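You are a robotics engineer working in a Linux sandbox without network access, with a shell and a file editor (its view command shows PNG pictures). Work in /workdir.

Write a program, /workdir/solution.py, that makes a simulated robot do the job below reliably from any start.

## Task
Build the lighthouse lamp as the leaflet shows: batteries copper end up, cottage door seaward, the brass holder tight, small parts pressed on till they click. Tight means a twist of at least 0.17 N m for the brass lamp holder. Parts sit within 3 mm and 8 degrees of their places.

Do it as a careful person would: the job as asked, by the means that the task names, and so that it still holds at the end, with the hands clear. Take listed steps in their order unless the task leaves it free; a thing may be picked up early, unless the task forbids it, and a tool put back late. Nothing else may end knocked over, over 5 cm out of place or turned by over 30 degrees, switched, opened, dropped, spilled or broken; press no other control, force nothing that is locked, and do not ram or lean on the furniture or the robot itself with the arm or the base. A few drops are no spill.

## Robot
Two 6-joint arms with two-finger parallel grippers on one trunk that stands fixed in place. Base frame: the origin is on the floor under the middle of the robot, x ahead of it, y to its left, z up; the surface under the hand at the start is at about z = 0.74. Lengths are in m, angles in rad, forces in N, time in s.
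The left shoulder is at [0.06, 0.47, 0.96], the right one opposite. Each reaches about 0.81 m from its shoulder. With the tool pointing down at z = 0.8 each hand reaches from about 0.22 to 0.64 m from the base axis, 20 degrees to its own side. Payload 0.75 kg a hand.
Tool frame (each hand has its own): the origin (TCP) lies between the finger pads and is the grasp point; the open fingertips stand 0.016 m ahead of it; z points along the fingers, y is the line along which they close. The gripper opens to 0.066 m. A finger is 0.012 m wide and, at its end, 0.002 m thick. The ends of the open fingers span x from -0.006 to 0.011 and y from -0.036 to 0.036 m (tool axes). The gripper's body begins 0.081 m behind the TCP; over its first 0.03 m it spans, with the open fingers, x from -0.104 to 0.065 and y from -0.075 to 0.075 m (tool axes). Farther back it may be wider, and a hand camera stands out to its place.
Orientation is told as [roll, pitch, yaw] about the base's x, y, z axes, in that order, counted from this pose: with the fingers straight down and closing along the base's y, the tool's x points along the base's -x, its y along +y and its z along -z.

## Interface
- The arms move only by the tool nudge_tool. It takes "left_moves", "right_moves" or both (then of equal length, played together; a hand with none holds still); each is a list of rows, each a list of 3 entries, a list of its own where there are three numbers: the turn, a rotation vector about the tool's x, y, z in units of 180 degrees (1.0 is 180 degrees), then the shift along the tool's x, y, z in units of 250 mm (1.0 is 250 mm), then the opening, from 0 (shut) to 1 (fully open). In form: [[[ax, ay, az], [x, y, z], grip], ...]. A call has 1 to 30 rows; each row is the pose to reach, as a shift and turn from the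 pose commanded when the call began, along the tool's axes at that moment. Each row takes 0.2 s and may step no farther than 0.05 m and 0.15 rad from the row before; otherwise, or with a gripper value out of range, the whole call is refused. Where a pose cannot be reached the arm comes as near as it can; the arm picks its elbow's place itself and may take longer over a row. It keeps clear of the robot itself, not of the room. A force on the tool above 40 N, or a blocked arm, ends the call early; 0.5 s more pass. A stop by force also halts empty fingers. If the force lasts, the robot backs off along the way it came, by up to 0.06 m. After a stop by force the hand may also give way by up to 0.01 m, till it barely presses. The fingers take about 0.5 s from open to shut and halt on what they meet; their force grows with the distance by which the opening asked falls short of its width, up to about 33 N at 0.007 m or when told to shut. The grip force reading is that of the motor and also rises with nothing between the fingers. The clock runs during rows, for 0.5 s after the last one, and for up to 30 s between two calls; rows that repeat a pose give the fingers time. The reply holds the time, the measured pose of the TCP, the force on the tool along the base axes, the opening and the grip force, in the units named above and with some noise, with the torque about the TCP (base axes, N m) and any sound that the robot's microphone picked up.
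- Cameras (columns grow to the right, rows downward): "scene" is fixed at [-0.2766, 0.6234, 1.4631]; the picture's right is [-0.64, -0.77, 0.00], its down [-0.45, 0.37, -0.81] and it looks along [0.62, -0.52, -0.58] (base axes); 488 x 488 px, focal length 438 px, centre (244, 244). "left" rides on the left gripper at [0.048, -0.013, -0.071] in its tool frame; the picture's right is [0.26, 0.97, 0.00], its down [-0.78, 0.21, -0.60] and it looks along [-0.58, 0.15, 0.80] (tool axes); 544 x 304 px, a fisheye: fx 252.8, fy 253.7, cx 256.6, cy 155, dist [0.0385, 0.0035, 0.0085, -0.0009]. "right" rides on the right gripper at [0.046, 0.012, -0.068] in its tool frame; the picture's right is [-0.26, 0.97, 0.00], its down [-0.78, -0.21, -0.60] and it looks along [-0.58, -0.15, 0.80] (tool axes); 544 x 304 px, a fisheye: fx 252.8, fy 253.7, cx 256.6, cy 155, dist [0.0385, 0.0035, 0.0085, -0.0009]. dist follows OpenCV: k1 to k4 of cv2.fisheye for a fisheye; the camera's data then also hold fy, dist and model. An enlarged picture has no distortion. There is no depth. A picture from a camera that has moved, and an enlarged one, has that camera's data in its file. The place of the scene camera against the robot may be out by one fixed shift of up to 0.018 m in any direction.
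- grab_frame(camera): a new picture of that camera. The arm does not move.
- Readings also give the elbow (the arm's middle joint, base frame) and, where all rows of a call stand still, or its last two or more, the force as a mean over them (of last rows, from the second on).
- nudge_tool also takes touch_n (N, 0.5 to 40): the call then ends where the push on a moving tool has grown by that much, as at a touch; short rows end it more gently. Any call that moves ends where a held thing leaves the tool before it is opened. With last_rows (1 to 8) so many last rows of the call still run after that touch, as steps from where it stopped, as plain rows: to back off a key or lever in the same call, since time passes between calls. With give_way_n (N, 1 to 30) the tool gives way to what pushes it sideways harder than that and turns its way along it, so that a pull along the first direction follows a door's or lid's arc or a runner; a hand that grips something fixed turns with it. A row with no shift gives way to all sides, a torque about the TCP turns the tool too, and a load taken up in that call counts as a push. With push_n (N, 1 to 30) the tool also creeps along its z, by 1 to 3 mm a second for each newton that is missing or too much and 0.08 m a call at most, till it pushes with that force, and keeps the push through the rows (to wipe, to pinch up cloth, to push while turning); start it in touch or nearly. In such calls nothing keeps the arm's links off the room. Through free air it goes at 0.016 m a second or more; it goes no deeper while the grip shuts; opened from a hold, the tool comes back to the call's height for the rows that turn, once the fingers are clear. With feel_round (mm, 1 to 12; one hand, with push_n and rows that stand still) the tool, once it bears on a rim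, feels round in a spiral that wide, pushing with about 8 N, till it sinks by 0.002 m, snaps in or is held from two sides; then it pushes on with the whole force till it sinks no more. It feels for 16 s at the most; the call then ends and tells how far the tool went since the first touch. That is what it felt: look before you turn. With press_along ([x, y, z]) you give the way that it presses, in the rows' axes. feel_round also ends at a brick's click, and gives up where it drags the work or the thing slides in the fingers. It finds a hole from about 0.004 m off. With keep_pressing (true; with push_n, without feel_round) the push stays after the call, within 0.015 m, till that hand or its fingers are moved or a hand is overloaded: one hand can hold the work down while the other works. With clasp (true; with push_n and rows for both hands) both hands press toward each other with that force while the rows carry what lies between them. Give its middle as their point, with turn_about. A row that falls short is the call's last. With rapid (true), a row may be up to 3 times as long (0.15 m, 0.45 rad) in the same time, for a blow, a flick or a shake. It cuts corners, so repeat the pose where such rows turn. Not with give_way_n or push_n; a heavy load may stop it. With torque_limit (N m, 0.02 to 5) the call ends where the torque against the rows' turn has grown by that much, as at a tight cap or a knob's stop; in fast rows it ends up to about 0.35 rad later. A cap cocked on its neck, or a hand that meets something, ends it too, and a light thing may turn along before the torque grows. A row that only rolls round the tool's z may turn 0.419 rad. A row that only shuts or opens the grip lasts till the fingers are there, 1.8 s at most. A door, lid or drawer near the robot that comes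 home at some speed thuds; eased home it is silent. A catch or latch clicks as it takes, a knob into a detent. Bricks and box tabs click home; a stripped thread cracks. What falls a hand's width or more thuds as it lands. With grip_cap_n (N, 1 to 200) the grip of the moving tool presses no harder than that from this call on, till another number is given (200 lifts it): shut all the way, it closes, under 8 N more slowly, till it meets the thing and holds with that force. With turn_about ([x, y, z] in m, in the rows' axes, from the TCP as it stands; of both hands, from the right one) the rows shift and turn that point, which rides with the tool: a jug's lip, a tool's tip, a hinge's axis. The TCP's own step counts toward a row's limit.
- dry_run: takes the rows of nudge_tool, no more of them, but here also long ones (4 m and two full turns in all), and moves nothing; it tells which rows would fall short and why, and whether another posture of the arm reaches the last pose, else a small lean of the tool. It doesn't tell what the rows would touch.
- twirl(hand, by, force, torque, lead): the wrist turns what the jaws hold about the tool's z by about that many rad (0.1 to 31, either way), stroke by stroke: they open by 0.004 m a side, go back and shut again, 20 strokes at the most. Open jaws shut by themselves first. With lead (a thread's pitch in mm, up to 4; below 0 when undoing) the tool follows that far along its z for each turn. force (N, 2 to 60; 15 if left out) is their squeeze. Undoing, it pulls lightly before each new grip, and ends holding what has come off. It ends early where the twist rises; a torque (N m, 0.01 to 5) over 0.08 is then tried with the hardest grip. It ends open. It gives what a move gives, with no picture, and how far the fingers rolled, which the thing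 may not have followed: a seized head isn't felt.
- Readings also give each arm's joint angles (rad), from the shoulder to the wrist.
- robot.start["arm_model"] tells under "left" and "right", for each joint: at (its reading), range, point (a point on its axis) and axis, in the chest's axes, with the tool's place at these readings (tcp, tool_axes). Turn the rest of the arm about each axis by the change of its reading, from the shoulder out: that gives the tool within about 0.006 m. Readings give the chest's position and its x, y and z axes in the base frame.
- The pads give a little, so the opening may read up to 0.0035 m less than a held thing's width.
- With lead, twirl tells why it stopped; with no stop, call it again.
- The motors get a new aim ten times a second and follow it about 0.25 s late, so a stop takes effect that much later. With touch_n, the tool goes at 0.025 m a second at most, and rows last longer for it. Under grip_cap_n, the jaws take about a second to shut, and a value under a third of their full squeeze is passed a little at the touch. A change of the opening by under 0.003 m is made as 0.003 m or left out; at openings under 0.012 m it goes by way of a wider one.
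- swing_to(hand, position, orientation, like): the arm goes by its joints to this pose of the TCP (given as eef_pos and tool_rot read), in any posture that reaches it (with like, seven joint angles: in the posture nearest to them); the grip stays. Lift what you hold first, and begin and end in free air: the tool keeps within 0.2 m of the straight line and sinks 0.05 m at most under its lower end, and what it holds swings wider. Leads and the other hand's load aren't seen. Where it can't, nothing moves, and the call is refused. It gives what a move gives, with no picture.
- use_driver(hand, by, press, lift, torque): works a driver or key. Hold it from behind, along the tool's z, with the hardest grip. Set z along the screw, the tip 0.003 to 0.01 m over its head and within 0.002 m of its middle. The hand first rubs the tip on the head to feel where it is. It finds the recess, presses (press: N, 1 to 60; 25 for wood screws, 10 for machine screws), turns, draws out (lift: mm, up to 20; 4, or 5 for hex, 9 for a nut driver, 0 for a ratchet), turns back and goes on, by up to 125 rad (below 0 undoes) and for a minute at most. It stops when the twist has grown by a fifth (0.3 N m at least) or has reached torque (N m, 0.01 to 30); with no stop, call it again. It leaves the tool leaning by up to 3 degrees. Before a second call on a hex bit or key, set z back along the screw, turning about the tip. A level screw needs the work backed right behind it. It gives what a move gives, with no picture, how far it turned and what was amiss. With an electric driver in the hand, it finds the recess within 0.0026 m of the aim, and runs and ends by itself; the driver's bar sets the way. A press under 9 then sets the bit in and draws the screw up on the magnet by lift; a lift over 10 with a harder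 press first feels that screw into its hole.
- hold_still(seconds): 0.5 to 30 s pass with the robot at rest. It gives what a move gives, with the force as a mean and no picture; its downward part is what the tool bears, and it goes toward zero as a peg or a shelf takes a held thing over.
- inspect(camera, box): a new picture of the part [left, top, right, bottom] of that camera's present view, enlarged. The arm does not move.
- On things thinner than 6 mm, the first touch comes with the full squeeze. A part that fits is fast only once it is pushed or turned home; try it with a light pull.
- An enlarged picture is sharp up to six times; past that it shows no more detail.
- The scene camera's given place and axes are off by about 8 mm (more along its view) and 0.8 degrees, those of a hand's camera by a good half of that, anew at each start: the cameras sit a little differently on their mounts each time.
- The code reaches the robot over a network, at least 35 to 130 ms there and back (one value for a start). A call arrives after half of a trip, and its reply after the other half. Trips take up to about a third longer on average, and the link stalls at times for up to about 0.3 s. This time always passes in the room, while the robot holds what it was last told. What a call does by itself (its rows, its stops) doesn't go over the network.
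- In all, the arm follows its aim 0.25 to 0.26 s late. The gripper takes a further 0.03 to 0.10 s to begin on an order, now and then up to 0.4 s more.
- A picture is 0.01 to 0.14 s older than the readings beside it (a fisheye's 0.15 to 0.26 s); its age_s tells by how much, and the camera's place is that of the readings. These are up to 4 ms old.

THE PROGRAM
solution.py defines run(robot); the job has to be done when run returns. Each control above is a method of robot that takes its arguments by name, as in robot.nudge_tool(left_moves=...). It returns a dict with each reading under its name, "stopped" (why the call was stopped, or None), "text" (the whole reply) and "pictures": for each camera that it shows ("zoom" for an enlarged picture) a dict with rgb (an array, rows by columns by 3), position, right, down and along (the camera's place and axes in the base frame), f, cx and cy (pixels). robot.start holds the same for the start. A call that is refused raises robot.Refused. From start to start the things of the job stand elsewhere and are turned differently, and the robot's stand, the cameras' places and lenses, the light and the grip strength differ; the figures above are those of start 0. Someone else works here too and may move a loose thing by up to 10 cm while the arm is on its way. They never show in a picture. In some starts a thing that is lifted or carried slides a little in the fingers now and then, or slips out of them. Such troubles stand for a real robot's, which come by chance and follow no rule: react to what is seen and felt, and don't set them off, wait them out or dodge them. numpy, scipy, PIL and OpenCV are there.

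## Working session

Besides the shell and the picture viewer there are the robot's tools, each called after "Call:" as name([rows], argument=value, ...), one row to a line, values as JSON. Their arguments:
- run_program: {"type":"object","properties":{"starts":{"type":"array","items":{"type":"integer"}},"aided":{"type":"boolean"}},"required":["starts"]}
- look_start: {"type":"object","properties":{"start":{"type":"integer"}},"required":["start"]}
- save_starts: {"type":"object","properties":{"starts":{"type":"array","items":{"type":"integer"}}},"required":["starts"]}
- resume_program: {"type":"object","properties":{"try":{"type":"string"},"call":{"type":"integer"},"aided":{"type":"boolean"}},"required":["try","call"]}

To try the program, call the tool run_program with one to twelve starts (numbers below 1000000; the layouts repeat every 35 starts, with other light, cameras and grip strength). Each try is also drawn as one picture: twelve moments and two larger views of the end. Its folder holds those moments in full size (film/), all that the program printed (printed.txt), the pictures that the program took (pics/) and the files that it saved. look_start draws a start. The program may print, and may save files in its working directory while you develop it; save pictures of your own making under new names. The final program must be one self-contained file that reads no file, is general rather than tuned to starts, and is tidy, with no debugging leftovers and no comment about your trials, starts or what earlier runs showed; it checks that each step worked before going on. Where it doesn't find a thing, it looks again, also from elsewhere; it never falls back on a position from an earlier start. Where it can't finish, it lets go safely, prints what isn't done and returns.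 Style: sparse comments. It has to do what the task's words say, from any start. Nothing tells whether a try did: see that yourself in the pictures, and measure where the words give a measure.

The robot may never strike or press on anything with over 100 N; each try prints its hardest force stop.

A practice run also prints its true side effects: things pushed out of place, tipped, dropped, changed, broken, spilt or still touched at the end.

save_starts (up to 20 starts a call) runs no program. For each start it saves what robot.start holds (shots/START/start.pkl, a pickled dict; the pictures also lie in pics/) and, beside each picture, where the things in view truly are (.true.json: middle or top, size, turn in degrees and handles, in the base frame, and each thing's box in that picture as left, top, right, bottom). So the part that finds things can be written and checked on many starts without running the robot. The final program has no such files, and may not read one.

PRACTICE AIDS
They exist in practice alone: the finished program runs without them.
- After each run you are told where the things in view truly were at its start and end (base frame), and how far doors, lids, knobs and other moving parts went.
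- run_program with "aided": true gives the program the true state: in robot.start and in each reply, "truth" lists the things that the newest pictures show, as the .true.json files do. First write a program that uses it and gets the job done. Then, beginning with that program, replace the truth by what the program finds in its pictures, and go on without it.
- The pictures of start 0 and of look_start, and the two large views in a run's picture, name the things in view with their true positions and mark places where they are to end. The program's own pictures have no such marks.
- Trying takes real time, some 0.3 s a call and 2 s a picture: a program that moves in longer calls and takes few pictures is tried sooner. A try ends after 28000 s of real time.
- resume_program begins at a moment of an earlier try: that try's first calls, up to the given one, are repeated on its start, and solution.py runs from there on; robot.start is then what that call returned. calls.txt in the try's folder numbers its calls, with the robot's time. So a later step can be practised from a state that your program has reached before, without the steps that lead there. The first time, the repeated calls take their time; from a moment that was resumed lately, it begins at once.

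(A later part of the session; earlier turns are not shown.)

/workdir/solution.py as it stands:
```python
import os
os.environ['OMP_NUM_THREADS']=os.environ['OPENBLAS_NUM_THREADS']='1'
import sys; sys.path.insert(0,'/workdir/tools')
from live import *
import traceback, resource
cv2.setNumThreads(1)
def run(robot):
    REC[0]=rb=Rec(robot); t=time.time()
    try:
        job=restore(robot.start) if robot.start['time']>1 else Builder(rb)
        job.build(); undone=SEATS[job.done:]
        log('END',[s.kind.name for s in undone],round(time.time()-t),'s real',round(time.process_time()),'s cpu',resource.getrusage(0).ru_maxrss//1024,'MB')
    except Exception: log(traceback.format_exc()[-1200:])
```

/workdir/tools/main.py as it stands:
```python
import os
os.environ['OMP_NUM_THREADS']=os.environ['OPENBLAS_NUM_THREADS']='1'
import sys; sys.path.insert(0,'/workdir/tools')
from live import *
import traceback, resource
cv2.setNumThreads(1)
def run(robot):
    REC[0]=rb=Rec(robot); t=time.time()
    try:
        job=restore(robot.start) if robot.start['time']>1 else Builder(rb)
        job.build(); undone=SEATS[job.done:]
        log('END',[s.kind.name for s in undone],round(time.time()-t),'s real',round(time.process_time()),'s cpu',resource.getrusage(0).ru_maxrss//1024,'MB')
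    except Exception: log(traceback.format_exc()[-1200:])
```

```bash
cd /workdir && cat src/k_job.py src/j_hands.py
```

```text
# ---------------------------------------------------------------- the job

TIGHT = 0.17


def slanted(tool, foot, way, slant, along, up):
    """The tool's pose when the part in it leans toward a level direction about its foot, and is shifted that way and up."""
    return pose(foot + way * along + UP * up, rot(np.cross(UP, way) * slant)) @ shifted(tool, -foot)


def levelled(T, nominal):
    """The nominal pose with the place and the turn about the vertical that T has."""
    return pose([*T[:2, 3], nominal[2, 3]], rot_z(yaw_of(T)))


class Builder(Hands):
    done, unsure = 0, False

    def clicked(self):
        return [sound for sound in self.sounds if sound in ("snap", "click", "pop")][-1:] in (["snap"], ["click"])

    def carrier(self, seat):
        return next((other for other in self.built if other.kind.name == seat.on), None)

    def goal(self, seat):
        under = self.carrier(seat)
        return self.built[under].T @ inv(under.T) @ seat.T if under else self.base @ seat.T

    def shift_base(self, T):
        change = levelled(T, self.base) @ inv(self.base)
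        self.base = change @ self.base
        for thing in self.built.values():
            thing.T = change @ thing.T

    def track_base(self, view, spread, reaches, rough=None):
        """Fits the base with all that is built on it to a picture."""
        lamp = Mesh.joined([(BASE, np.eye(4))] + [(thing.mesh, inv(self.base) @ thing.T) for thing in self.built.values()])
        view.blockers = view.blockers[:1] + [(thing.mesh, thing.T) for thing in [view.arm.held, *self.loose] if thing]
        fit = Fit(view, lamp, self.base if rough is None else rough, [spread, spread, 0.0004, 0.002, 0.002, 2 * spread], reaches)
        if fit.score > 0.6 and fit.count > 50:
            self.shift_base(fit.T)
        return fit

    def check_base(self):
        """Looks at the lamp with a free camera, and finds it anew if it has been moved."""
        for seat, thing in self.built.items():
            thing.T = levelled(self.base @ seat.T, thing.T)
        for distance in (0.25, 0.32):
            middle = self.base[:3, 3] + UP * 0.03
            view = self.viewer(middle, distance).look(middle, 0.2)
            if self.track_base(view, 0.004, (12, 6, 3, 3)).score > 0.6:
                return
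            view.weigh_colours()
            evidence, T = spot_base(view)
            if evidence > 200 and self.track_base(view, 0.02, (24, 16, 10, 6, 3, 3), T).score > 0.6:
                return
        raise Trouble("the base is not to be seen")

    def locate(self, view, seat):
        """Measures how a part stands in its seat."""
        thing, goal = self.built[seat], self.goal(seat)
        fit = Fit(view, thing.mesh, thing.T, [0.002] * 3 + [0.02] * 3, (24, 12, 6, 3))
        T = alike(thing.kind, fit.T, goal)
        off = gap(T, goal)
        play = 1.5 if seat.crown else 1.0
        if fit.score < 0.55 or norm(off[:2]) > 0.007 or off[2] > 0.0026 * play or norm(off[3:]) > 0.09 * play:
            raise Trouble(f"the {seat.kind.name} is not seen in its place")
        thing.T = shifted(levelled(T, goal), UP * off[2] * (seat is HOLDER))

    def check_last(self):
        """Looks at the part last put in from two sides, and counts it as loose again if it is not in its seat."""
        seat, thing = list(self.built.items())[-1]
        if thing.fast or seat.crown and self.clicked():
            return
        for facing in (None, np.array([0.0, 1.0, 0.0])):
            view = self.look_at(self.viewer(thing.middle, 0.17, facing), thing)
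            with contextlib.suppress(Trouble):
                return self.locate(view, seat)
        self.loose.append(self.built.pop(seat))
        self.done, thing.T = len(self.built), Fit(view, thing.mesh, thing.T, [0.005] * 3 + [0.1] * 3, (40, 24, 12, 6, 3)).T

    def fetch(self, seat):
        """Gets a part for this seat into a hand that can bring it there."""
        self.seek(seat.kind)
        goal = self.goal(seat)
        thing = min((thing for thing in self.loose if thing.kind is seat.kind), key=lambda thing: norm(thing.middle - goal[:3, 3]))
        for _ in range(8):
            if seat.kind.name in MARKS and not thing.ends_known:
                self.tell_ends(thing)
            leg = plan(self.arms, self.heights(thing), thing, goal, lambda: self.free_spots(seat.kind))
            if leg is None:
                self.make_way(thing, goal)
                continue
            arm, tool, halt = leg
            self.pick(arm, thing, tool)
            if halt is None:
                return arm
            self.set_down(arm, self.bring(arm, halt.T)[0], halt.settled.T)
            self.confirm(self.look_at(arm, thing, 2.5), thing)
        raise Trouble(f"the {seat.kind.name} does not come into a good grip")

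    def make_way(self, thing, goal):
        """Hauls a part that no proper grip brings to its goal, or else what is nearest to the part or the goal."""
        def distance(other):
            return min(norm((other.middle - point)[:2]) for point in (thing.middle, goal[:3, 3]))

        if not any(self.haul(other) for other in sorted(self.loose, key=distance) if other.hauls < 2 and distance(other) < 0.2):
            self.loose.remove(thing)
            self.refuted.append(thing)
            raise Trouble(f"the {thing.kind.name} cannot be brought to its place")

    def clear_ahead(self):
        """Moves out the parts that the growing lamp would put out of reach."""
        for k, seat in enumerate(SEATS):
            lamp = [(other.kind.mesh, self.base @ other.T) for other in SEATS[:k] if other not in self.built]
            for thing in [thing for thing in self.loose if thing.kind is seat.kind and thing.hauls < 2]:
                if lamp and norm(thing.middle - self.base[:3, 3]) < 0.3:
                    now, later = (pick_up(self.arms, Heights(self.ground, self.solids(thing) + more), thing).costs.min() for more in ([], lamp))
                    if later > min(now + 1.5, 20):
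                        self.haul(thing)

    def take_aim(self, arm, seat, tool):
        """Measures the held part and what is to carry it in one picture; gives the tool's pose for the seat."""
        view = self.check_hold(arm)
        self.track_base(view, 0.001, (12, 6, 3, 3))
        under = self.carrier(seat)
        if under:
            thing = self.built[under]
            view.blockers += [(other.mesh, other.T) for other in self.built.values() if other is not thing]
            fit = Fit(view, thing.mesh, thing.T, [0.0007, 0.0007, 0.0004, 0.003, 0.003, 0.01], (8, 4, 3))
            if fit.score > 0.55 and fit.count > 40:
                thing.T = levelled(fit.T, thing.T)
        return self.tool_for(arm, self.goal(seat), tool)

    def slides(self, arm, seat, tool):
        """The level directions in which a slanted part may be slid into its fit, the roomiest first."""
        goal, size = self.goal(seat), seat.kind.size
        ways = rot_z(np.arange(8) * math.pi / 4)[:, 0]
        if seat.kind.turns:
            ways = np.array([goal[:3, :3] @ unit([i / size[0], j / size[1], 0]) for i in (1, -1) for j in (1, -1)])
        tools = np.array([slanted(tool, goal[:3, 3], way, seat.slant, -0.003, seat.entry) for way in ways])
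        top = seat.kind.mesh.V[seat.kind.mesh.V[:, 2] > 0.6 * size[2]]
        costs = stance_costs(arm, self.heights(), tools, seat.kind.width, 0.01, False)
        costs += 0.01 / np.maximum(self.heights().clearance(tools, apply(arm.hold, top)), 0.001)
        return ways[np.argsort(costs)[:np.isfinite(costs).sum()]]

    def enter(self, arm, seat, tool, attempt):
        """One try at starting the part into its fit. A slanted part dips its low edge in and is slid up against it."""
        foot = self.goal(seat)[:3, 3]
        ways = self.slides(arm, seat, tool)[:4] if seat.slant else []
        if len(ways):
            way, dip = ways[attempt % len(ways)], abs(seat.slant) * seat.kind.size[0]
            for _ in range(3):
                hover = slanted(tool, foot, way, seat.slant, -0.0025, seat.entry + dip + 0.002)
                arm.line(hover, 0.004)
                if norm((arm.tool - hover)[:2, 3]) < 0.0012:
                    break
            steps = ((1, -2.5, 1.5), (1, -2.5, 0), (1, -2, -0.5), (1, -1, -0.7), (1, 0, -0.9), (1, 1, -1.1), (1, 2, -1.3), (1, 2.5, -1.6),
                     (1, 2.5, -2), (0.9, 1.5, -2.5), (0.6, 1, -3), (0.3, 0.5, -3.5), (0, 0, -4))
            path = [slanted(tool, foot, way, seat.slant * part, along * MM, seat.entry + up * MM) for part, along, up in steps]
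            arm.follow(arm.inverse(np.array(path)), force=1.5)
        else:
            aim = shifted(tool, rot_z(2.4 * attempt)[0] * 0.0005 * math.sqrt(attempt))
            for up in (0.003, 0.0025, 0.002, 0.0015):
                arm.line(shifted(aim, UP * (seat.entry + up)), 0.004)
                if norm((arm.tool - aim)[:2, 3]) < 0.0008:
                    break
            arm.sink(shifted(aim, UP * (seat.entry - 0.004)), 0.0013)
        return arm.tool[2, 3] - tool[2, 3] < seat.entry - (0.001 if seat.crown else 0.0022)

    def push_home(self, arm, seat, tool):
        """Lowers a part that is in its fit and presses it; tells whether it is down."""
        def height():
            return arm.tool[2, 3] - tool[2, 3]

        if seat.slant:
            tool = pose([*arm.tool[:2, 3], tool[2, 3]], tool[:3, :3])
        stalls = 0
        while height() > 0.0045 and stalls < 3:
            before = height()
            if stalls:
                arm.sink(shifted(tool, UP * (before - 0.005)), 0.0006 + 0.0006 * stalls)
            else:
                arm.line(shifted(tool, UP * (before - 0.005)), 0.002, force=1.5)
            stalls += before - height() < 0.002
        for force in range(4, 25 if seat.crown else 13, 4):
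            arm.press(shifted(tool, UP * height()), force)
            if self.clicked() or height() < (0.001 if force > 4 and not seat.crown else -0.002) or force > 8 and height() > 0.003:
                break
        arm.press(arm.tool, 1)
        self.check_hold(arm)
        return self.clicked() or arm.held.T[2, 3] - self.goal(seat)[2, 3] < (0.003 if seat.crown else 0.0022)

    def insert(self, arm, seat):
        tool, rise = self.bring(arm, self.goal(seat))
        fit = self.track_base(arm.look(self.base[:3, 3], 1.0), 0.004, (16, 8, 4, 3))
        if fit.score < 0.5 and fit.count > 25:
            raise Trouble("the base is not where it was")
        tool = self.tool_for(arm, self.goal(seat), tool)
        if rise > seat.entry + 0.03:
            arm.line(shifted(tool, UP * (rise - 0.006)), 0.006)
        for attempt in range(8):
            arm.line(shifted(tool, UP * (seat.entry + 0.012)), 0.012)
            tool = self.take_aim(arm, seat, tool)
            if self.enter(arm, seat, tool, attempt) and self.push_home(arm, seat, tool):
                return self.leave(arm, seat, rise)
        arm.held.ends_known = False
        raise Trouble(f"the {seat.kind.name} does not go in")

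    def leave(self, arm, seat, rise):
        tool = arm.tool
        self.built[seat] = self.let_go(arm)
        view = self.look_at(arm, self.built[seat])
        arm.line(shifted(tool, UP * rise), 0.015)
        self.locate(view, seat)

    def stance_over(self, thing, point, opening):
        """The arm and tool pose with the fingertips at a point of a part, as upright as can be and with their edges level."""
        turns = np.radians(np.arange(0, 360, 15))
        leans = np.array([rot_about(0, side) @ rot_y(ahead) for side in np.radians(np.arange(-50, 51, 5)) for ahead in (-0.2, -0.1, 0, 0.1, 0.2)])
        tools = pose(point, rot_z(turns)[:, None] @ leans @ DOWN_TOOL).reshape(-1, 4, 4) @ pose([-0.004, 0, -0.0161])
        costs = np.array([stance_costs(arm, self.heights(thing), tools, opening, 0.025, False) for arm in self.arms]) + 20 * tools[:, 2, 0] ** 2
        if not np.isfinite(costs.min()):
            raise Trouble(f"the top of the {thing.kind.name} is out of reach")
        k, best = np.unravel_index(costs.argmin(), costs.shape)
        return self.arms[k], tools[best]

    def press_top(self, seat):
        """Presses a part that stands on its peg home with the fingertips."""
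        thing, (opening, height) = self.built[seat], np.array(seat.crown) * MM
        arm, tool = self.stance_over(thing, apply(thing.T, UP * height), opening)
        arm.opening, was = 0.03, thing.middle
        self.travel(arm, arm.inverse(shifted(tool, UP * 0.025)))
        self.locate(self.look_at(arm, thing), seat)
        tool = shifted(tool, (thing.middle - was) * (1, 1, 0) + UP * 0.002)
        arm.fingers(opening)
        arm.line(shifted(tool, UP * 0.009), 0.006)
        arm.settle(shifted(tool, UP * 0.008))
        arm.line(shifted(tool, -UP * 0.001), 0.0015, force=1.5)
        for force in (8, 14, 19, 24, 28, 31):
            off = arm.tool[:3, 3] - tool[:3, 3]
            if self.clicked() or norm(off[:2]) > 0.005 or not arm.press(shifted(tool, UP * off[2]), force, 0.0001 * force * (force > 8)):
                break
        arm.sync()
        arm.press(arm.tool, 1)
        arm.line(shifted(tool, UP * 0.025), 0.008, learn=False)
        if not self.clicked():
            raise Trouble(f"the {seat.kind.name} has not clicked")

    def stroke_on(self, thing):
        """The arm, its first tool pose and the angle of the best stroke for turning a part clockwise."""
        holds = holds_of(thing.kind)[2::3]
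        tools = spins_of(thing.kind, thing.T) @ inv(holds)[:, None]
        costs = np.array([stance_costs(arm, self.heights(thing), tools, slack(thing.kind), 0.025, False) for arm in self.arms])
        steps = np.arange(3, 19)
        means = np.array([np.mean([np.roll(costs, k, 2) for k in range(count + 1)], 0) + 16 / count for count in steps])
        if not np.isfinite(means.min()):
            raise Trouble(f"the {thing.kind.name} cannot be turned")
        count, k, hold, first = np.unravel_index(means.argmin(), means.shape)
        return self.arms[k], tools[hold, first], math.radians(10 * steps[count])

    def twist(self, arm, thing, tool, reach):
        """Turns the gripped part in short steps till it is tight; gives the highest twist met.
        The twist is the lesser of what the motors read and what the wrist's lag tells."""
        gripped, foot = arm.tool, thing.T[:3, 3]
        first, hold = pose(gripped[:3, 3] - foot, tool[:3, :3]), inv(gripped) @ thing.T
        anchor = levelled(self.goal(HOLDER), thing.T)[:3, 3]
        turned, calm, strained, peak, narrowest = 0.0, 1.0, 0.0, 0.0, arm.width
        while turned < reach - 0.01 and peak < TIGHT + 0.08 and strained < 0.4 and arm.width > thing.kind.width - 0.004:
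            step = min(0.3 if calm >= 1 else 0.09, reach - turned)
            axis = anchor + ((arm.tool @ hold)[:3, 3] - anchor) * (0.5, 0.5, 0.9)
            path = pose(axis, rot_z(-turned - np.linspace(0, step, 4)[1:])) @ first
            arm.follow(arm.inverse(path), force=2)
< truncated lines 274-284 >
...stalls = inv(thing.T) @ tool, slack(thing.kind), 0
        self.travel(arm, arm.inverse(shifted(tool, UP * 0.025)))
        self.locate(self.look_at(arm, thing), HOLDER)
        arm.line(thing.T @ hold, 0.006)
        for _ in range(math.ceil(7 * 2 * math.pi / reach)):
            self.locate(self.look_at(arm, thing), HOLDER)
            arm.settle(thing.T @ hold)
            arm.fingers(0)
            thing.fast = True
            peak, turned = self.twist(arm, thing, thing.T @ hold, reach)
            arm.fingers(slack(thing.kind))
            stalls += peak > 0.12
            if peak > TIGHT + 0.04 or stalls > 5:
                break
            arm.follow(arm.inverse(thing.T @ spin(-np.linspace(turned, 0, math.ceil(turned / 0.13) + 2)[1:]) @ hold), learn=False)
        arm.line(shifted(arm.tool, UP * 0.025), 0.008)
        if peak <= TIGHT + 0.04:
            raise Trouble("the holder is not tight")
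        self.unsure = True

    def advance(self):
        """Does the next step of the leaflet."""
        seat = SEATS[self.done]
        if seat not in self.built:
            self.insert(self.fetch(seat), seat)
        if seat.crown and not self.clicked():
            self.press_top(seat)
        if seat is HOLDER:
            self.tighten()
        self.built[seat].fast |= bool(seat.crown)
        self.sounds.clear()
        self.done += 1

    def recover(self):
        """Empties the hands, and sees how the lamp stands. A part that has clicked in or slipped out over its seat is left there."""
        for arm, seat in itertools.product(self.arms, SEATS[self.done:][:1]):
            arm.sync()
            if arm.held and arm.held.kind is seat.kind and norm((arm.tool @ arm.hold - self.goal(seat))[:2, 3]) < 0.02:
                if arm.empty or self.clicked():
                    self.built[seat] = self.let_go(arm)
                    self.built[seat].T = self.goal(seat)
        self.free_hands()
        if self.base is not None:
            self.check_base()
        if self.built:
            self.check_last()

    def persist(self, tries, step):
        """Does a step, and again with emptied hands if it goes wrong; tells whether it was done."""
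        for _ in range(tries):
            try:
                if self.unsure:
                    self.recover()
                self.unsure = False
                step()
                return True
            except Trouble as trouble:
                print(f"Setback: {trouble}.")
                self.unsure = True
        return False

    def withdraw(self):
        self.free_hands()
        for arm in self.arms:
            self.park(arm)

    def build(self):
        if self.base is not None or self.persist(3, self.survey):
            for _ in range(len(SEATS) + 6):
                self.persist(3, self.clear_ahead)
                if not self.persist(12, self.advance) or self.done == len(SEATS):
                    break
        for _ in range(4):
            with contextlib.suppress(Trouble):
                return self.withdraw()


def run(robot):
    builder = Builder(robot)
    builder.build()
    undone = ", ".join(seat.kind.name for seat in SEATS[builder.done:])
    print(f"Not done: {undone}." if undone else "The lamp is built.")
# ---------------------------------------------------------------- handling parts

def centred(kind, hold):
    """A hold as it is once the fingers have shut on the part."""
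    point = apply(hold, kind.grip)
    R = hold[:3, :3]
    R = (turn_onto(R[:, 1], (0, np.sign(R[1, 1]), 0)) if kind.turns else turn_onto(R[:, 2], R[:, 2] * (1, 0, 1))) @ R
    return pose(point * (1, 0, 1) - R @ kind.grip, R)


class Hands(Room):
    def look_at(self, arm, thing, zoom=1.7):
        view = arm.look(thing.middle, max(zoom * thing.mesh.radius, 0.035))
        view.blockers += [(mesh, T) for mesh, T in self.solids(thing) if norm(T[:3, 3] - thing.middle) < 0.25]
        return view

    def confirm(self, view, thing):
        """Puts a loose thing's pose right from a picture, and gives it as measured."""
        view.weigh_colours([(thing.mesh, thing.T)])
        found = [other for other in spot_things(view, [thing.kind], 4) if norm(other.middle - thing.middle) < 0.13]
        found += [Thing(thing.kind, thing.T), Thing(thing.kind, slid(view, thing.mesh, thing.T, 0.012)[0])]
        if thing.kind.name == "chimney":
            found += [Thing(thing.kind, other.T @ MARKS["chimney"][3]) for other in found]
        for other in found:
            fit = Fit(view, thing.mesh, other.T, [0.004, 0.004, 0.0012, 0.01, 0.01, 0.15], (8, 4, 3) if other.quality else (24, 12, 6, 3))
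            share, agreement = judge(view, Thing(thing.kind, fit.T))
            other.T, other.quality = fit.T, fit.score * max(agreement, 0) ** 0.5 * (share > 0.5)
        best = max(found, key=lambda other: other.quality - 0.02 * angle(other.T[:3, 2], thing.T[:3, 2]))
        if best.quality < 0.5:
            self.loose.remove(thing)
            self.refuted.append(thing)
            self.lost = thing.middle
            raise Trouble(f"the {thing.kind.name} is not where it was")
        T = alike(thing.kind, best.T, thing.T)
        thing.T, thing.quality = grounded(thing.mesh, T), best.quality
        return T

    def missing(self):
        return [kind for kind, count in self.wanted().items() if kind.width and sum(thing.kind is kind for thing in self.loose) < count]

    def search(self, spot):
        """Looks for the missing parts round a spot, on the table and on the base."""
        view = self.viewer(spot, 0.27).look(spot)
        paints = {kind.paint for kind in self.missing()}
        for level in (TABLE, DECK):
            view.weigh_colours()
            view.ignore([solid for solid in self.solids() if level == TABLE or solid[0] is not BASE])
            found = spot_things(view, [kind for kind in KINDS.values() if kind.paint in paints], 3, level)
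            found = [thing for thing in found if norm(thing.middle - spot) < 0.25 and thing.quality > 0.55
                     and (level == DECK) == (np.abs(apply(inv(self.base), thing.middle)[:2]) < BASE.V.max(0)[:2]).all()]
            for thing in choose([found], self.wanted(), self.refuted):
                if thing.kind in self.missing():
                    self.loose.append(thing)

    def seek(self, kind):
        """Looks for missing parts round where one was last known to be, then all over the table."""
        lost, self.lost = self.lost, None
        for shift in ((0, 0), (-0.05, 0.09), (-0.05, -0.09)) if lost is not None else ():
            if self.missing():
                self.search(np.array([*(lost[:2] + shift), TABLE]))
        if self.missing() and self.sweeps < (7 if lost is not None or not any(thing.kind is kind for thing in self.loose) else 2):
            self.sweeps += 1
            self.take_stock([view for arm in self.arms for view in self.sweep(arm, 0.06 * math.sin(2.4 * self.sweeps))])
            if self.missing():
                self.search(self.base[:3, 3])
        if not any(thing.kind is kind for thing in self.loose):
            raise Trouble(f"the {kind.name} is not to be found")

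    def tell_ends(self, thing):
        """Looks for the cottage's door or the chimney's hole."""
        mark, normal, plain, half_turn = MARKS[thing.kind.name]
        view = self.look_at(self.viewer(thing.middle, 0.17, thing.T[:3, :3] @ normal), thing)
        T = self.confirm(view, thing)
        eye = unit(view.T[:3, 3] - thing.middle)
        turn = max(np.eye(4), half_turn, key=lambda turn: eye @ (T @ turn)[:3, :3] @ normal)
        if eye @ (T @ turn)[:3, :3] @ normal < 0.3:
            raise Trouble(f"the {thing.kind.name}'s ends are out of sight")
        tones = view.sample(view.tones, view.pixel(apply(T @ turn, [mark, plain]))[None])[0, :, 0]
        thing.T, thing.ends_known = thing.T @ (turn if tones[0] < 0.78 * tones[1] else turn @ half_turn), True

    def close_in(self, arm, thing, tool, opening, squeeze):
        """Shuts the fingers on a part, as it is seen from close by, and lifts it."""
        kind, was, arm.opening = thing.kind, thing.T, opening
        self.travel(arm, arm.inverse(tool @ BACK_OFF))
        T = self.confirm(self.look_at(arm, thing), thing)
        change = gap(T @ pose(kind.grip), was @ pose(kind.grip))
        if norm(change[:3]) > 0.008 or norm(change[3:]) > 0.2:
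            raise Trouble(f"the {kind.name} has moved")
        tool = T @ inv(was) @ tool
        arm.line(tool @ pose([0, 0, -0.014]), 0.012)
        arm.line(tool, 0.005)
        arm.settle(tool)
        arm.fingers(squeeze)
        if arm.empty or squeeze and arm.width > kind.width + 0.003:
            arm.fingers(opening)
            arm.line(tool @ BACK_OFF)
            raise Trouble(f"the {kind.name} was missed")
        arm.held, arm.hold, thing.lay = thing, inv(arm.tool) @ T, thing.T
        self.loose.remove(thing)
        arm.line(shifted(tool, UP * rise_over(self.heights(), kind, thing.T)), 0.008)

    def pick(self, arm, thing, tool):
        self.close_in(arm, thing, tool, gape(thing.kind), thing.kind.width - 0.012)
        arm.hold = centred(thing.kind, arm.hold)
        self.check_hold(arm)

    def haul(self, thing):
        """Moves a part as it lies to a roomy spot, by whatever grip reaches it; tells whether there was one."""
        grip = rough_grip(self.arms, self.heights(), thing)
        if grip:
            arm, tool, opening = grip
            thing.hauls += 1
            self.close_in(arm, thing, tool, opening, 0)
            self.unload(arm)
            thing.hauls += 1
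            self.confirm(self.look_at(arm, thing, 2.5), thing)
        return bool(grip)

    def unload(self, arm):
        """Puts the held part down as it lay, away from there and from the lamp."""
        thing, heights = arm.held, self.heights()
        was = apply(thing.lay, thing.mesh.middle)
        lay = shifted(thing.lay, (*-was[:2], TABLE - apply(thing.lay, thing.mesh.V)[:, 2].min()))
        spots = np.array(self.free_spots(thing.kind))
        turned = shifted(spin(np.radians(np.arange(0, 360, 15))) @ lay, spots[:, None] * (1, 1, 0))
        crowded = sum(40 * np.maximum(reach - np.linalg.norm((spots - point)[:, :2], axis=1), 0) for point, reach in ((was, 0.15), (self.base[:3, 3], 0.28)))
        for lift in (0.0005, 0.004, 0.008):
            tools = shifted(turned, UP * lift) @ inv(arm.hold)
            costs = stance_costs(arm, heights, tools, min(arm.width + 0.014, OPEN)) + crowded[:, None]
            if np.isfinite(costs.min()):
                break
        else:
            raise Trouble(f"there is no room for the {thing.kind.name}")
        best = np.unravel_index(costs.argmin(), costs.shape)
        self.travel(arm, arm.inverse(shifted(tools[best], UP * 0.025)))
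        self.set_down(arm, tools[best], turned[best])

    def check_hold(self, arm):
        """Measures how the part sits in the fingers."""
        thing, kind = arm.held, arm.held.kind
        if arm.empty:
            raise Trouble(f"the {kind.name} has slipped out")
        thing.T = arm.tool @ centred(kind, arm.hold)
        view, axes = self.look_at(arm, thing, 1.4), arm.tool[:3, :3]

        def fit_from(T):
            return Fit(view, thing.mesh, T, [0.002, 0.0005, 0.002, 0.015, 0.04, 0.015], (14, 7, 4, 3), axes=axes)

        still = Fit(view, thing.mesh, thing.T, [0.0005, 0.0003, 0.0005, 0.01, 0.01, 0.01], (4, 3), axes=axes)
        fit = max(still, fit_from(thing.T), key=lambda other: other.score + 0.02 * (other is still))
        if fit.score < 0.72:
            view.weigh_colours()
            grip = thing.T @ pose(kind.grip)
            starts = [slid(view, thing.mesh, moved(grip, np.r_[0, 0, 0, pitch * axes[:, 1]]) @ pose(-kind.grip), 0.012, axes.T[::2])
                      for pitch in np.linspace(-0.6, 0.6, 13)]
            starts = [T for T, _ in sorted(starts, key=lambda start: -start[1])[:4]]
            starts += [shifted(thing.T, UP * up) for up in (-0.003, 0.003, 0.006)]
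            fit = max([fit, *map(fit_from, starts)], key=lambda other: other.score + 0.06 * (other is fit))
        if fit.score > 0.45:
            thing.T, arm.hold = fit.T, inv(view.tool) @ fit.T
        return view

    def tool_for(self, arm, T, near):
        return alike(arm.held.kind, T, near @ arm.hold) @ inv(arm.hold)

    def bring(self, arm, T):
        """Carries the held part to where it is clear above this pose; gives the tool's pose for setting it down."""
        kind = arm.held.kind
        rise = rise_over(self.heights(), kind, T)
        for lift in (0, 0.0015, 0.003):
            stop = Stop([arm], self.heights(), kind, shifted(T, UP * lift), arm.hold[None], slack(kind), rise, False)
            if np.isfinite(stop.costs[0, 0]):
                break
        else:
            raise Trouble(f"the {kind.name} cannot be set down as it is held")
        self.travel(arm, arm.inverse(shifted(stop.tools[0, 0], UP * rise)))
        self.check_hold(arm)
        return self.tool_for(arm, T, stop.tools[0, 0]), rise

    def let_go(self, arm):
        thing, arm.held = arm.held, None
        thing.T = arm.tool @ arm.hold
        arm.fingers(slack(thing.kind) if arm.opening else arm.width + 0.014)
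        return thing

    def set_down(self, arm, tool, settled):
        arm.line(shifted(tool, UP * 0.005), 0.006)
        arm.line(shifted(tool, -UP * 0.001), 0.002, learn=False)
        thing = self.let_go(arm)
        thing.T = settled
        self.loose.append(thing)
        arm.line(shifted(tool, UP * 0.025), 0.008)
        arm.line(shifted(tool @ BACK_OFF, UP * 0.01))

    def free_hands(self):
        """Gets both hands empty and into free air."""
        for arm in self.arms:
            arm.sync()
            if arm.held and arm.empty:
                self.lost, arm.held = arm.tool[:3, 3], None
            if arm.held:
                arm.line(shifted(arm.tool, UP * rise_over(self.heights(), arm.held.kind, arm.tool @ arm.hold)), 0.008)
                self.unload(arm)
            elif self.heights().round_hand(arm, arm.joints, finger_points(arm.width)) < 0.008:
                arm.fingers(max(arm.opening, arm.width + 0.008))
                arm.line(shifted(arm.tool, UP * 0.03), 0.008, learn=False)

    def free_spots(self, kind):
        """Some roomy places on the table, spread over the arms' reach."""
        taken = (self.heights().map > TABLE + 0.002) | ~self.bare
        space = cv2.distanceTransform((~taken).astype(np.uint8), cv2.DIST_L2, 5) * GRID
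        spots = []
        for wish in ((0.28, 0), (0.36, -0.1), (0.36, 0.1), (0.36, 0.3), (0.36, -0.3), (0.42, 0.47), (0.42, -0.47)):
            merit = np.minimum(space, 0.075) - 0.3 * np.linalg.norm(FLOOR_PLAN[..., :2] - wish, axis=2) - (space < kind.size[0] + 0.02)
            spot = FLOOR_PLAN.reshape(-1, 3)[merit.argmax()]
            if all(norm(spot - other) > 0.03 for other in spots):
                spots.append(spot)
        return spots
```

```bash
cd /workdir && cp tools/main.py solution.py && cp -r src src_042 && df -h . | tail -1 && free -m
```

```text
/dev/vda        252G  6.4G   75G   8% /
               total        used        free      shared  buff/cache   available
Mem:            3984         376        3413          13         442        3608
Swap:              0           0           0
```

Call:
run_program(starts=[18,19,20,21,22,23,24,25,26])

```text
start 18: the program ran to its end; ended at 1592 s after 856 calls; force stops 0; side effects: none; picture: runs/042_start18/film.png
truly, at the start (base frame, m): tower ring middle [0.54, 0.206, 0.754], turned 114.0 degrees; tower ring middle [0.354, 0.215, 0.754], turned -84.0 degrees; tower ring middle [0.523, 0.462, 0.754], turned -168.0 degrees; tower ring middle [0.638, 0.044, 0.754], turned 176.0 degrees; tower ring middle [0.328, 0.417, 0.754], turned -174.0 degrees; night light battery middle [0.628, -0.146, 0.765], turned -174.0 degrees; night light battery middle [0.352, -0.179, 0.765], turned -116.0 degrees; night light battery middle [0.417, -0.397, 0.765], turned -60.0 degrees; lighthouse gallery middle [0.46, 0.294, 0.749], turned 78.0 degrees; lantern glass middle [0.28, 0.329, 0.767], turned -68.0 degrees; lantern dome middle [0.261, 0.146, 0.759], turned 169.0 degrees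; toy cottage middle [0.459, -0.244, 0.769], turned -93.0 degrees; cottage roof middle [0.347, -0.347, 0.758], turned -105.0 degrees; brass lamp holder middle [0.336, 0.105, 0.751], turned 6.0 degrees; night light bulb middle [0.559, -0.378, 0.748], turned -25.0 degrees; brass finial middle [0.573, 0.116, 0.747], turned -8.0 degrees
truly, at the end (base frame, m): tower ring middle [0.482, 0.056, 0.782], turned 103.0 degrees; tower ring middle [0.484, 0.056, 0.804], turned -48.0 degrees; tower ring middle [0.484, 0.056, 0.826], turned -69.0 degrees; tower ring middle [0.484, 0.056, 0.848], turned 126.0 degrees; tower ring middle [0.483, 0.055, 0.87], turned 26.0 degrees; night light battery middle [0.485, -0.046, 0.787], turned 171.0 degrees; night light battery middle [0.485, -0.068, 0.787], turned -108.0 degrees; lighthouse gallery middle [0.483, 0.055, 0.887], turned -178.0 degrees; lantern glass middle [0.483, 0.056, 0.917], turned 40.0 degrees; lantern dome middle [0.483, 0.056, 0.956], turned -62.0 degrees; toy cottage middle [0.487, -0.046, 0.791], turned -91.0 degrees; cottage roof middle [0.487, -0.045, 0.832], turned 89.0 degrees; brass lamp holder middle [0.482, 0.056, 0.901], turned 140.0 degrees; night light bulb middle [0.482, 0.056, 0.919], turned 169.0 degrees; brass finial middle [0.483, 0.056, 0.977], turned 97.0 degrees; toy buoy middle [0.417, 0.013, 0.777], turned -130.0 degrees

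start 19: the program ran to its end; ended at 1508 s after 819 calls; force stops 0; side effects: none; picture: runs/042_start19/film.png
truly, at the start (base frame, m): tower ring middle [0.443, 0.458, 0.754], turned 33.0 degrees; tower ring middle [0.25, 0.243, 0.754], turned -122.0 degrees; tower ring middle [0.34, 0.34, 0.754], turned -29.0 degrees; tower ring middle [0.669, 0.339, 0.754], turned -76.0 degrees; tower ring middle [0.491, 0.231, 0.754], turned -91.0 degrees; night light battery middle [0.358, -0.147, 0.765], turned -173.0 degrees; night light battery middle [0.441, -0.116, 0.765], turned -28.0 degrees; night light battery middle [0.225, -0.141, 0.765], turned -141.0 degrees; lighthouse gallery middle [0.411, 0.237, 0.749], turned 69.0 degrees; lantern glass middle [0.511, 0.302, 0.767], turned 174.0 degrees; lantern dome middle [0.279, 0.427, 0.759], turned -175.0 degrees; toy cottage middle [0.573, 0.015, 0.769], turned 83.0 degrees; cottage roof middle [0.38, -0.229, 0.758], turned -6.0 degrees; brass lamp holder middle [0.595, 0.128, 0.751], turned 0.0 degrees; night light bulb middle [0.292, 0.053, 0.748], turned -60.0 degrees; brass finial middle [0.345, 0.253, 0.747], turned 49.0 degrees
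truly, at the end (base frame, m): tower ring middle [0.429, 0.107, 0.782], turned -163.0 degrees; tower ring middle [0.429, 0.107, 0.804], turned -56.0 degrees; tower ring middle [0.428, 0.107, 0.826], turned -64.0 degrees; tower ring middle [0.428, 0.107, 0.848], turned -14.0 degrees; tower ring middle [0.428, 0.106, 0.87], turned -168.0 degrees; night light battery middle [0.434, 0.004, 0.787], turned -27.0 degrees; night light battery middle [0.435, 0.026, 0.787], turned 76.0 degrees; night light battery middle [0.434, -0.018, 0.787], turned 120.0 degrees; lighthouse gallery middle [0.429, 0.106, 0.887], turned 10.0 degrees; lantern glass middle [0.428, 0.106, 0.917], turned 29.0 degrees; lantern dome middle [0.429, 0.107, 0.956], turned -27.0 degrees; toy cottage middle [0.435, 0.004, 0.791], turned -90.0 degrees; cottage roof middle [0.434, 0.004, 0.832], turned -90.0 degrees; brass lamp holder middle [0.429, 0.107, 0.901], turned 58.0 degrees; night light bulb middle [0.429, 0.107, 0.919], turned -160.0 degrees; brass finial middle [0.429, 0.107, 0.977], turned -160.0 degrees

start 20: the program ran to its end; ended at 1496 s after 823 calls; force stops 0; side effects: none; picture: runs/042_start20/film.png
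truly, at the start (base frame, m): tower ring middle [0.612, 0.295, 0.754], turned 106.0 degrees; tower ring middle [0.308, 0.181, 0.754], turned 58.0 degrees; tower ring middle [0.603, 0.395, 0.754], turned 13.0 degrees; tower ring middle [0.605, 0.492, 0.754], turned 179.0 degrees; tower ring middle [0.309, 0.097, 0.754], turned 105.0 degrees; night light battery middle [0.55, -0.132, 0.765], turned 144.0 degrees; night light battery middle [0.578, -0.092, 0.765], turned 92.0 degrees; night light battery middle [0.34, -0.09, 0.765], turned -46.0 degrees; lighthouse gallery middle [0.398, 0.168, 0.749], turned -14.0 degrees; lantern glass middle [0.47, 0.452, 0.767], turned -30.0 degrees; lantern dome middle [0.468, 0.347, 0.759], turned -12.0 degrees; toy cottage middle [0.556, 0.188, 0.769], turned -120.0 degrees; cottage roof middle [0.463, -0.289, 0.758], turned 143.0 degrees; brass lamp holder middle [0.407, 0.346, 0.751], turned 84.0 degrees; night light bulb middle [0.615, -0.162, 0.748], turned -2.0 degrees; brass finial middle [0.472, 0.218, 0.747], turned -10.0 degrees
truly, at the end (base frame, m): tower ring middle [0.476, 0.065, 0.782], turned -25.0 degrees; tower ring middle [0.475, 0.065, 0.804], turned 101.0 degrees; tower ring middle [0.475, 0.066, 0.826], turned -17.0 degrees; tower ring middle [0.475, 0.066, 0.87], turned -111.0 degrees; night light battery middle [0.49, -0.058, 0.787], turned -132.0 degrees; lighthouse gallery middle [0.476, 0.065, 0.887], turned 100.0 degrees; lantern glass middle [0.475, 0.066, 0.917], turned 31.0 degrees; lantern dome middle [0.475, 0.066, 0.956], turned -158.0 degrees; toy cottage middle [0.489, -0.036, 0.791], turned -86.0 degrees; cottage roof middle [0.488, -0.035, 0.832], turned 94.0 degrees; brass lamp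 holder middle [0.476, 0.065, 0.901], turned 176.0 degrees; night light bulb middle [0.476, 0.065, 0.919], turned 168.0 degrees; brass finial middle [0.475, 0.066, 0.977], turned -166.0 degrees; toy buoy middle [0.415, 0.016, 0.777], turned 95.0 degrees; chimney pot middle [0.488, -0.035, 0.853], turned -75.0 degrees; toy boat middle [0.423, -0.045, 0.773], turned -87.0 degrees

start 21: the program ran to its end; ended at 1439 s after 777 calls; force stops 0; side effects: none; picture: runs/042_start21/film.png
truly, at the start (base frame, m): tower ring middle [0.627, 0.391, 0.754], turned 164.0 degrees; tower ring middle [0.477, 0.299, 0.754], turned 91.0 degrees; tower ring middle [0.493, 0.559, 0.754], turned 120.0 degrees; tower ring middle [0.295, 0.234, 0.754], turned 115.0 degrees; tower ring middle [0.405, 0.342, 0.754], turned -59.0 degrees; night light battery middle [0.482, -0.134, 0.765], turned 97.0 degrees; night light battery middle [0.288, -0.068, 0.765], turned -160.0 degrees; night light battery middle [0.456, -0.211, 0.765], turned 143.0 degrees; lighthouse gallery middle [0.378, 0.262, 0.749], turned 164.0 degrees; lantern glass middle [0.579, 0.581, 0.767], turned 160.0 degrees; lantern dome middle [0.264, 0.493, 0.759], turned 167.0 degrees; toy cottage middle [0.372, -0.257, 0.769], turned -174.0 degrees; cottage roof middle [0.414, -0.118, 0.758], turned 103.0 degrees; brass lamp holder middle [0.27, 0.431, 0.751], turned -36.0 degrees; night light bulb middle [0.432, -0.318, 0.748], turned 45.0 degrees; brass finial middle [0.552, 0.418, 0.747], turned -36.0 degrees
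truly, at the end (base frame, m): tower ring middle [0.476, 0.156, 0.782], turned 124.0 degrees; tower ring middle [0.475, 0.155, 0.804], turned 90.0 degrees; tower ring middle [0.476, 0.155, 0.826], turned -129.0 degrees; tower ring middle [0.475, 0.155, 0.848], turned 76.0 degrees; tower ring middle [0.475, 0.155, 0.87], turned 113.0 degrees; lighthouse gallery middle [0.475, 0.155, 0.887], turned 96.0 degrees; lantern glass middle [0.476, 0.155, 0.917], turned 82.0 degrees; lantern dome middle [0.476, 0.155, 0.956], turned -66.0 degrees; toy cottage middle [0.483, 0.054, 0.791], turned -89.0 degrees; cottage roof middle [0.482, 0.053, 0.832], turned 91.0 degrees; brass lamp holder middle [0.476, 0.156, 0.901], turned 133.0 degrees; brass finial middle [0.476, 0.155, 0.977], turned 84.0 degrees; toy buoy middle [0.412, 0.111, 0.777], turned -70.0 degrees; chimney pot middle [0.482, 0.053, 0.853], turned -150.0 degrees; toy boat middle [0.416, 0.05, 0.773], turned -89.0 degrees

start 22: the program ran to its end; ended at 1524 s after 832 calls; force stops 0; side effects: none; picture: runs/042_start22/film.png
truly, at the start (base frame, m): tower ring middle [0.269, 0.365, 0.754], turned -75.0 degrees; tower ring middle [0.49, 0.427, 0.754], turned 72.0 degrees; tower ring middle [0.501, 0.314, 0.754], turned -22.0 degrees; tower ring middle [0.233, 0.1, 0.754], turned 108.0 degrees; tower ring middle [0.58, 0.474, 0.754], turned -94.0 degrees; night light battery middle [0.298, -0.028, 0.765], turned -62.0 degrees; night light battery middle [0.517, 0.07, 0.765], turned 147.0 degrees; night light battery middle [0.433, -0.262, 0.765], turned -58.0 degrees; lighthouse gallery middle [0.279, 0.213, 0.749], turned 25.0 degrees; lantern glass middle [0.392, 0.486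, 0.767], turned 89.0 degrees; lantern dome middle [0.289, 0.54, 0.759], turned -94.0 degrees; toy cottage middle [0.696, -0.159, 0.769], turned -4.0 degrees; cottage roof middle [0.378, -0.127, 0.758], turned -142.0 degrees; brass lamp holder middle [0.576, 0.069, 0.751], turned 59.0 degrees; night light bulb middle [0.585, 0.184, 0.748], turned 90.0 degrees; brass finial middle [0.237, -0.005, 0.747], turned 155.0 degrees
truly, at the end (base frame, m): tower ring middle [0.428, 0.157, 0.782], turned -68.0 degrees; tower ring middle [0.427, 0.157, 0.804], turned 111.0 degrees; tower ring middle [0.427, 0.157, 0.826], turned 124.0 degrees; tower ring middle [0.427, 0.157, 0.848], turned -23.0 degrees; tower ring middle [0.427, 0.156, 0.87], turned -43.0 degrees; night light battery middle [0.434, 0.056, 0.787], turned -114.0 degrees; night light battery middle [0.434, 0.078, 0.787], turned -135.0 degrees; lighthouse gallery middle [0.428, 0.156, 0.887], turned -136.0 degrees; lantern glass middle [0.428, 0.157, 0.917], turned -68.0 degrees; lantern dome middle [0.428, 0.158, 0.956], turned 74.0 degrees; toy cottage middle [0.434, 0.054, 0.791], turned -90.0 degrees; cottage roof middle [0.433, 0.054, 0.832], turned -90.0 degrees; brass lamp holder middle [0.429, 0.157, 0.901], turned -18.0 degrees; brass finial middle [0.428, 0.158, 0.977], turned -174.0 degrees; toy buoy middle [0.365, 0.113, 0.777], turned -105.0 degrees; chimney pot middle [0.433, 0.054, 0.853], turned -93.0 degrees

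start 23: the program ran to its end; ended at 1561 s after 833 calls; force stops 0; side effects: none; picture: runs/042_start23/film.png
truly, at the start (base frame, m): tower ring middle [0.551, 0.093, 0.754], turned -162.0 degrees; tower ring middle [0.458, 0.218, 0.754], turned 111.0 degrees; tower ring middle [0.343, 0.17, 0.754], turned -1.0 degrees; tower ring middle [0.573, -0.137, 0.754], turned -65.0 degrees; tower ring middle [0.249, -0.024, 0.754], turned 105.0 degrees; night light battery middle [0.543, -0.06, 0.765], turned 171.0 degrees; night light battery middle [0.263, -0.164, 0.765], turned -170.0 degrees; night light battery middle [0.287, -0.108, 0.765], turned -100.0 degrees; lighthouse gallery middle [0.228, 0.074, 0.749], turned 169.0 degrees; lantern glass middle [0.525, 0.418, 0.767], turned -55.0 degrees; lantern dome middle [0.458, 0.122, 0.759], turned 78.0 degrees; toy cottage middle [0.388, -0.274, 0.769], turned -178.0 degrees; cottage roof middle [0.28, -0.422, 0.758], turned 69.0 degrees; brass lamp holder middle [0.31, 0.078, 0.751], turned -14.0 degrees; night light bulb middle [0.461, -0.258, 0.748], turned 167.0 degrees; brass finial middle [0.196, -0.277, 0.747], turned -78.0 degrees
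truly, at the end (base frame, m): tower ring middle [0.43, 0.006, 0.782], turned 170.0 degrees; tower ring middle [0.43, 0.006, 0.804], turned 118.0 degrees; tower ring middle [0.43, 0.005, 0.826], turned -65.0 degrees; tower ring middle [0.43, 0.005, 0.848], turned -43.0 degrees; tower ring middle [0.429, 0.005, 0.87], turned -133.0 degrees; night light battery middle [0.433, -0.119, 0.787], turned -82.0 degrees; night light battery middle [0.434, -0.097, 0.787], turned -2.0 degrees; lighthouse gallery middle [0.429, 0.005, 0.887], turned -64.0 degrees; lantern glass middle [0.429, 0.006, 0.917], turned 155.0 degrees; lantern dome middle [0.429, 0.005, 0.956], turned 172.0 degrees; toy cottage middle [0.434, -0.097, 0.791], turned -91.0 degrees; cottage roof middle [0.433, -0.097, 0.832], turned -91.0 degrees; brass lamp holder middle [0.43, 0.006, 0.901], turned 120.0 degrees; night light bulb middle [0.43, 0.006, 0.919], turned -71.0 degrees; brass finial middle [0.429, 0.005, 0.977], turned -165.0 degrees; toy buoy middle [0.365, -0.037, 0.777], turned 84.0 degrees

start 24: the program ran to its end; ended at 1427 s after 797 calls; force stops 0; side effects: none; picture: runs/042_start24/film.png
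truly, at the start (base frame, m): tower ring middle [0.556, -0.001, 0.754], turned -87.0 degrees; tower ring middle [0.382, 0.35, 0.754], turned -118.0 degrees; tower ring middle [0.372, 0.194, 0.754], turned 83.0 degrees; tower ring middle [0.57, 0.1, 0.754], turned -93.0 degrees; tower ring middle [0.266, 0.2, 0.754], turned -72.0 degrees; night light battery middle [0.646, -0.279, 0.765], turned 14.0 degrees; night light battery middle [0.356, -0.215, 0.765], turned -171.0 degrees; night light battery middle [0.516, -0.129, 0.765], turned 18.0 degrees; lighthouse gallery middle [0.283, 0.313, 0.749], turned 61.0 degrees; lantern glass middle [0.435, 0.435, 0.767], turned -156.0 degrees; lantern dome middle [0.56, 0.225, 0.759], turned -166.0 degrees; toy cottage middle [0.272, -0.136, 0.769], turned 178.0 degrees; cottage roof middle [0.328, -0.404, 0.758], turned -66.0 degrees; brass lamp holder middle [0.238, 0.142, 0.751], turned 134.0 degrees; night light bulb middle [0.569, -0.138, 0.748], turned 93.0 degrees; brass finial middle [0.424, -0.283, 0.747], turned 28.0 degrees
truly, at the end (base frame, m): tower ring middle [0.435, 0.059, 0.782], turned -128.0 degrees; tower ring middle [0.435, 0.059, 0.804], turned 57.0 degrees; tower ring middle [0.435, 0.06, 0.826], turned 121.0 degrees; tower ring middle [0.435, 0.06, 0.848], turned -172.0 degrees; tower ring middle [0.435, 0.06, 0.87], turned 54.0 degrees; night light battery middle [0.436, -0.044, 0.787], turned -5.0 degrees; night light battery middle [0.436, -0.022, 0.787], turned 52.0 degrees; lighthouse gallery middle [0.435, 0.059, 0.887], turned 171.0 degrees; lantern glass middle [0.435, 0.06, 0.917], turned 40.0 degrees; lantern dome middle [0.436, 0.059, 0.956], turned 139.0 degrees; toy cottage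 middle [0.436, -0.044, 0.791], turned -92.0 degrees; cottage roof middle [0.436, -0.045, 0.832], turned 88.0 degrees; brass lamp holder middle [0.434, 0.058, 0.901], turned -99.0 degrees; brass finial middle [0.436, 0.059, 0.977], turned -172.0 degrees; toy buoy middle [0.368, 0.017, 0.777], turned -170.0 degrees; chimney pot middle [0.436, -0.045, 0.853], turned 153.0 degrees

start 25: the program ran to its end; ended at 1529 s after 823 calls; force stops 0; side effects: none; picture: runs/042_start25/film.png
truly, at the start (base frame, m): tower ring middle [0.32, 0.16, 0.754], turned 151.0 degrees; tower ring middle [0.471, 0.288, 0.754], turned 130.0 degrees; tower ring middle [0.401, 0.503, 0.754], turned 5.0 degrees; tower ring middle [0.604, 0.508, 0.754], turned 1.0 degrees; tower ring middle [0.427, 0.402, 0.754], turned -48.0 degrees; night light battery middle [0.584, -0.038, 0.765], turned 49.0 degrees; night light battery middle [0.457, -0.36, 0.765], turned -133.0 degrees; night light battery middle [0.49, -0.146, 0.765], turned -102.0 degrees; lighthouse gallery middle [0.591, 0.15, 0.749], turned -155.0 degrees; lantern glass middle [0.583, 0.351, 0.767], turned 166.0 degrees; lantern dome middle [0.277, 0.362, 0.759], turned -178.0 degrees; toy cottage middle [0.328, -0.045, 0.769], turned -78.0 degrees; cottage roof middle [0.283, -0.15, 0.758], turned -98.0 degrees; brass lamp holder middle [0.358, 0.275, 0.751], turned -104.0 degrees; night light bulb middle [0.597, 0.026, 0.748], turned -82.0 degrees; brass finial middle [0.453, 0.19, 0.747], turned 152.0 degrees
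truly, at the end (base frame, m): tower ring middle [0.481, 0.109, 0.782], turned -162.0 degrees; tower ring middle [0.481, 0.109, 0.804], turned -51.0 degrees; tower ring middle [0.481, 0.11, 0.826], turned 5.0 degrees; tower ring middle [0.481, 0.11, 0.848], turned 7.0 degrees; tower ring middle [0.481, 0.11, 0.87], turned 53.0 degrees; night light battery middle [0.485, 0.029, 0.787], turned 87.0 degrees; night light battery middle [0.484, 0.006, 0.787], turned 8.0 degrees; lighthouse gallery middle [0.481, 0.109, 0.887], turned -126.0 degrees; lantern glass middle [0.48, 0.109, 0.917], turned -155.0 degrees; lantern dome middle [0.479, 0.11, 0.956], turned -62.0 degrees; toy cottage middle [0.484, 0.006, 0.791], turned -91.0 degrees; cottage roof middle [0.485, 0.005, 0.832], turned -91.0 degrees; brass lamp holder middle [0.48, 0.109, 0.901], turned 18.0 degrees; brass finial middle [0.479, 0.11, 0.977], turned 63.0 degrees; toy buoy middle [0.415, 0.065, 0.777], turned -100.0 degrees; chimney pot middle [0.485, 0.005, 0.853], turned 180.0 degrees

start 26: the program ran to its end; ended at 1206 s after 630 calls; force stops 0; side effects: none; picture: runs/042_start26/film.png
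truly, at the start (base frame, m): tower ring middle [0.402, 0.243, 0.754], turned -77.0 degrees; tower ring middle [0.39, 0.335, 0.754], turned 19.0 degrees; tower ring middle [0.525, 0.443, 0.754], turned -73.0 degrees; tower ring middle [0.673, 0.298, 0.754], turned -27.0 degrees; tower ring middle [0.373, 0.161, 0.754], turned 30.0 degrees; night light battery middle [0.384, -0.03, 0.765], turned 70.0 degrees; night light battery middle [0.656, -0.254, 0.765], turned -141.0 degrees; night light battery middle [0.64, -0.022, 0.765], turned -26.0 degrees; lighthouse gallery middle [0.561, 0.264, 0.749], turned -147.0 degrees; lantern glass middle [0.482, 0.535, 0.767], turned 81.0 degrees; lantern dome middle [0.383, 0.433, 0.759], turned -87.0 degrees; toy cottage middle [0.491, -0.16, 0.769], turned -152.0 degrees; cottage roof middle [0.421, -0.399, 0.758], turned 49.0 degrees; brass lamp holder middle [0.315, 0.148, 0.751], turned -93.0 degrees; night light bulb middle [0.327, -0.157, 0.748], turned 52.0 degrees; brass finial middle [0.356, 0.051, 0.747], turned 123.0 degrees
truly, at the end (base frame, m):
```

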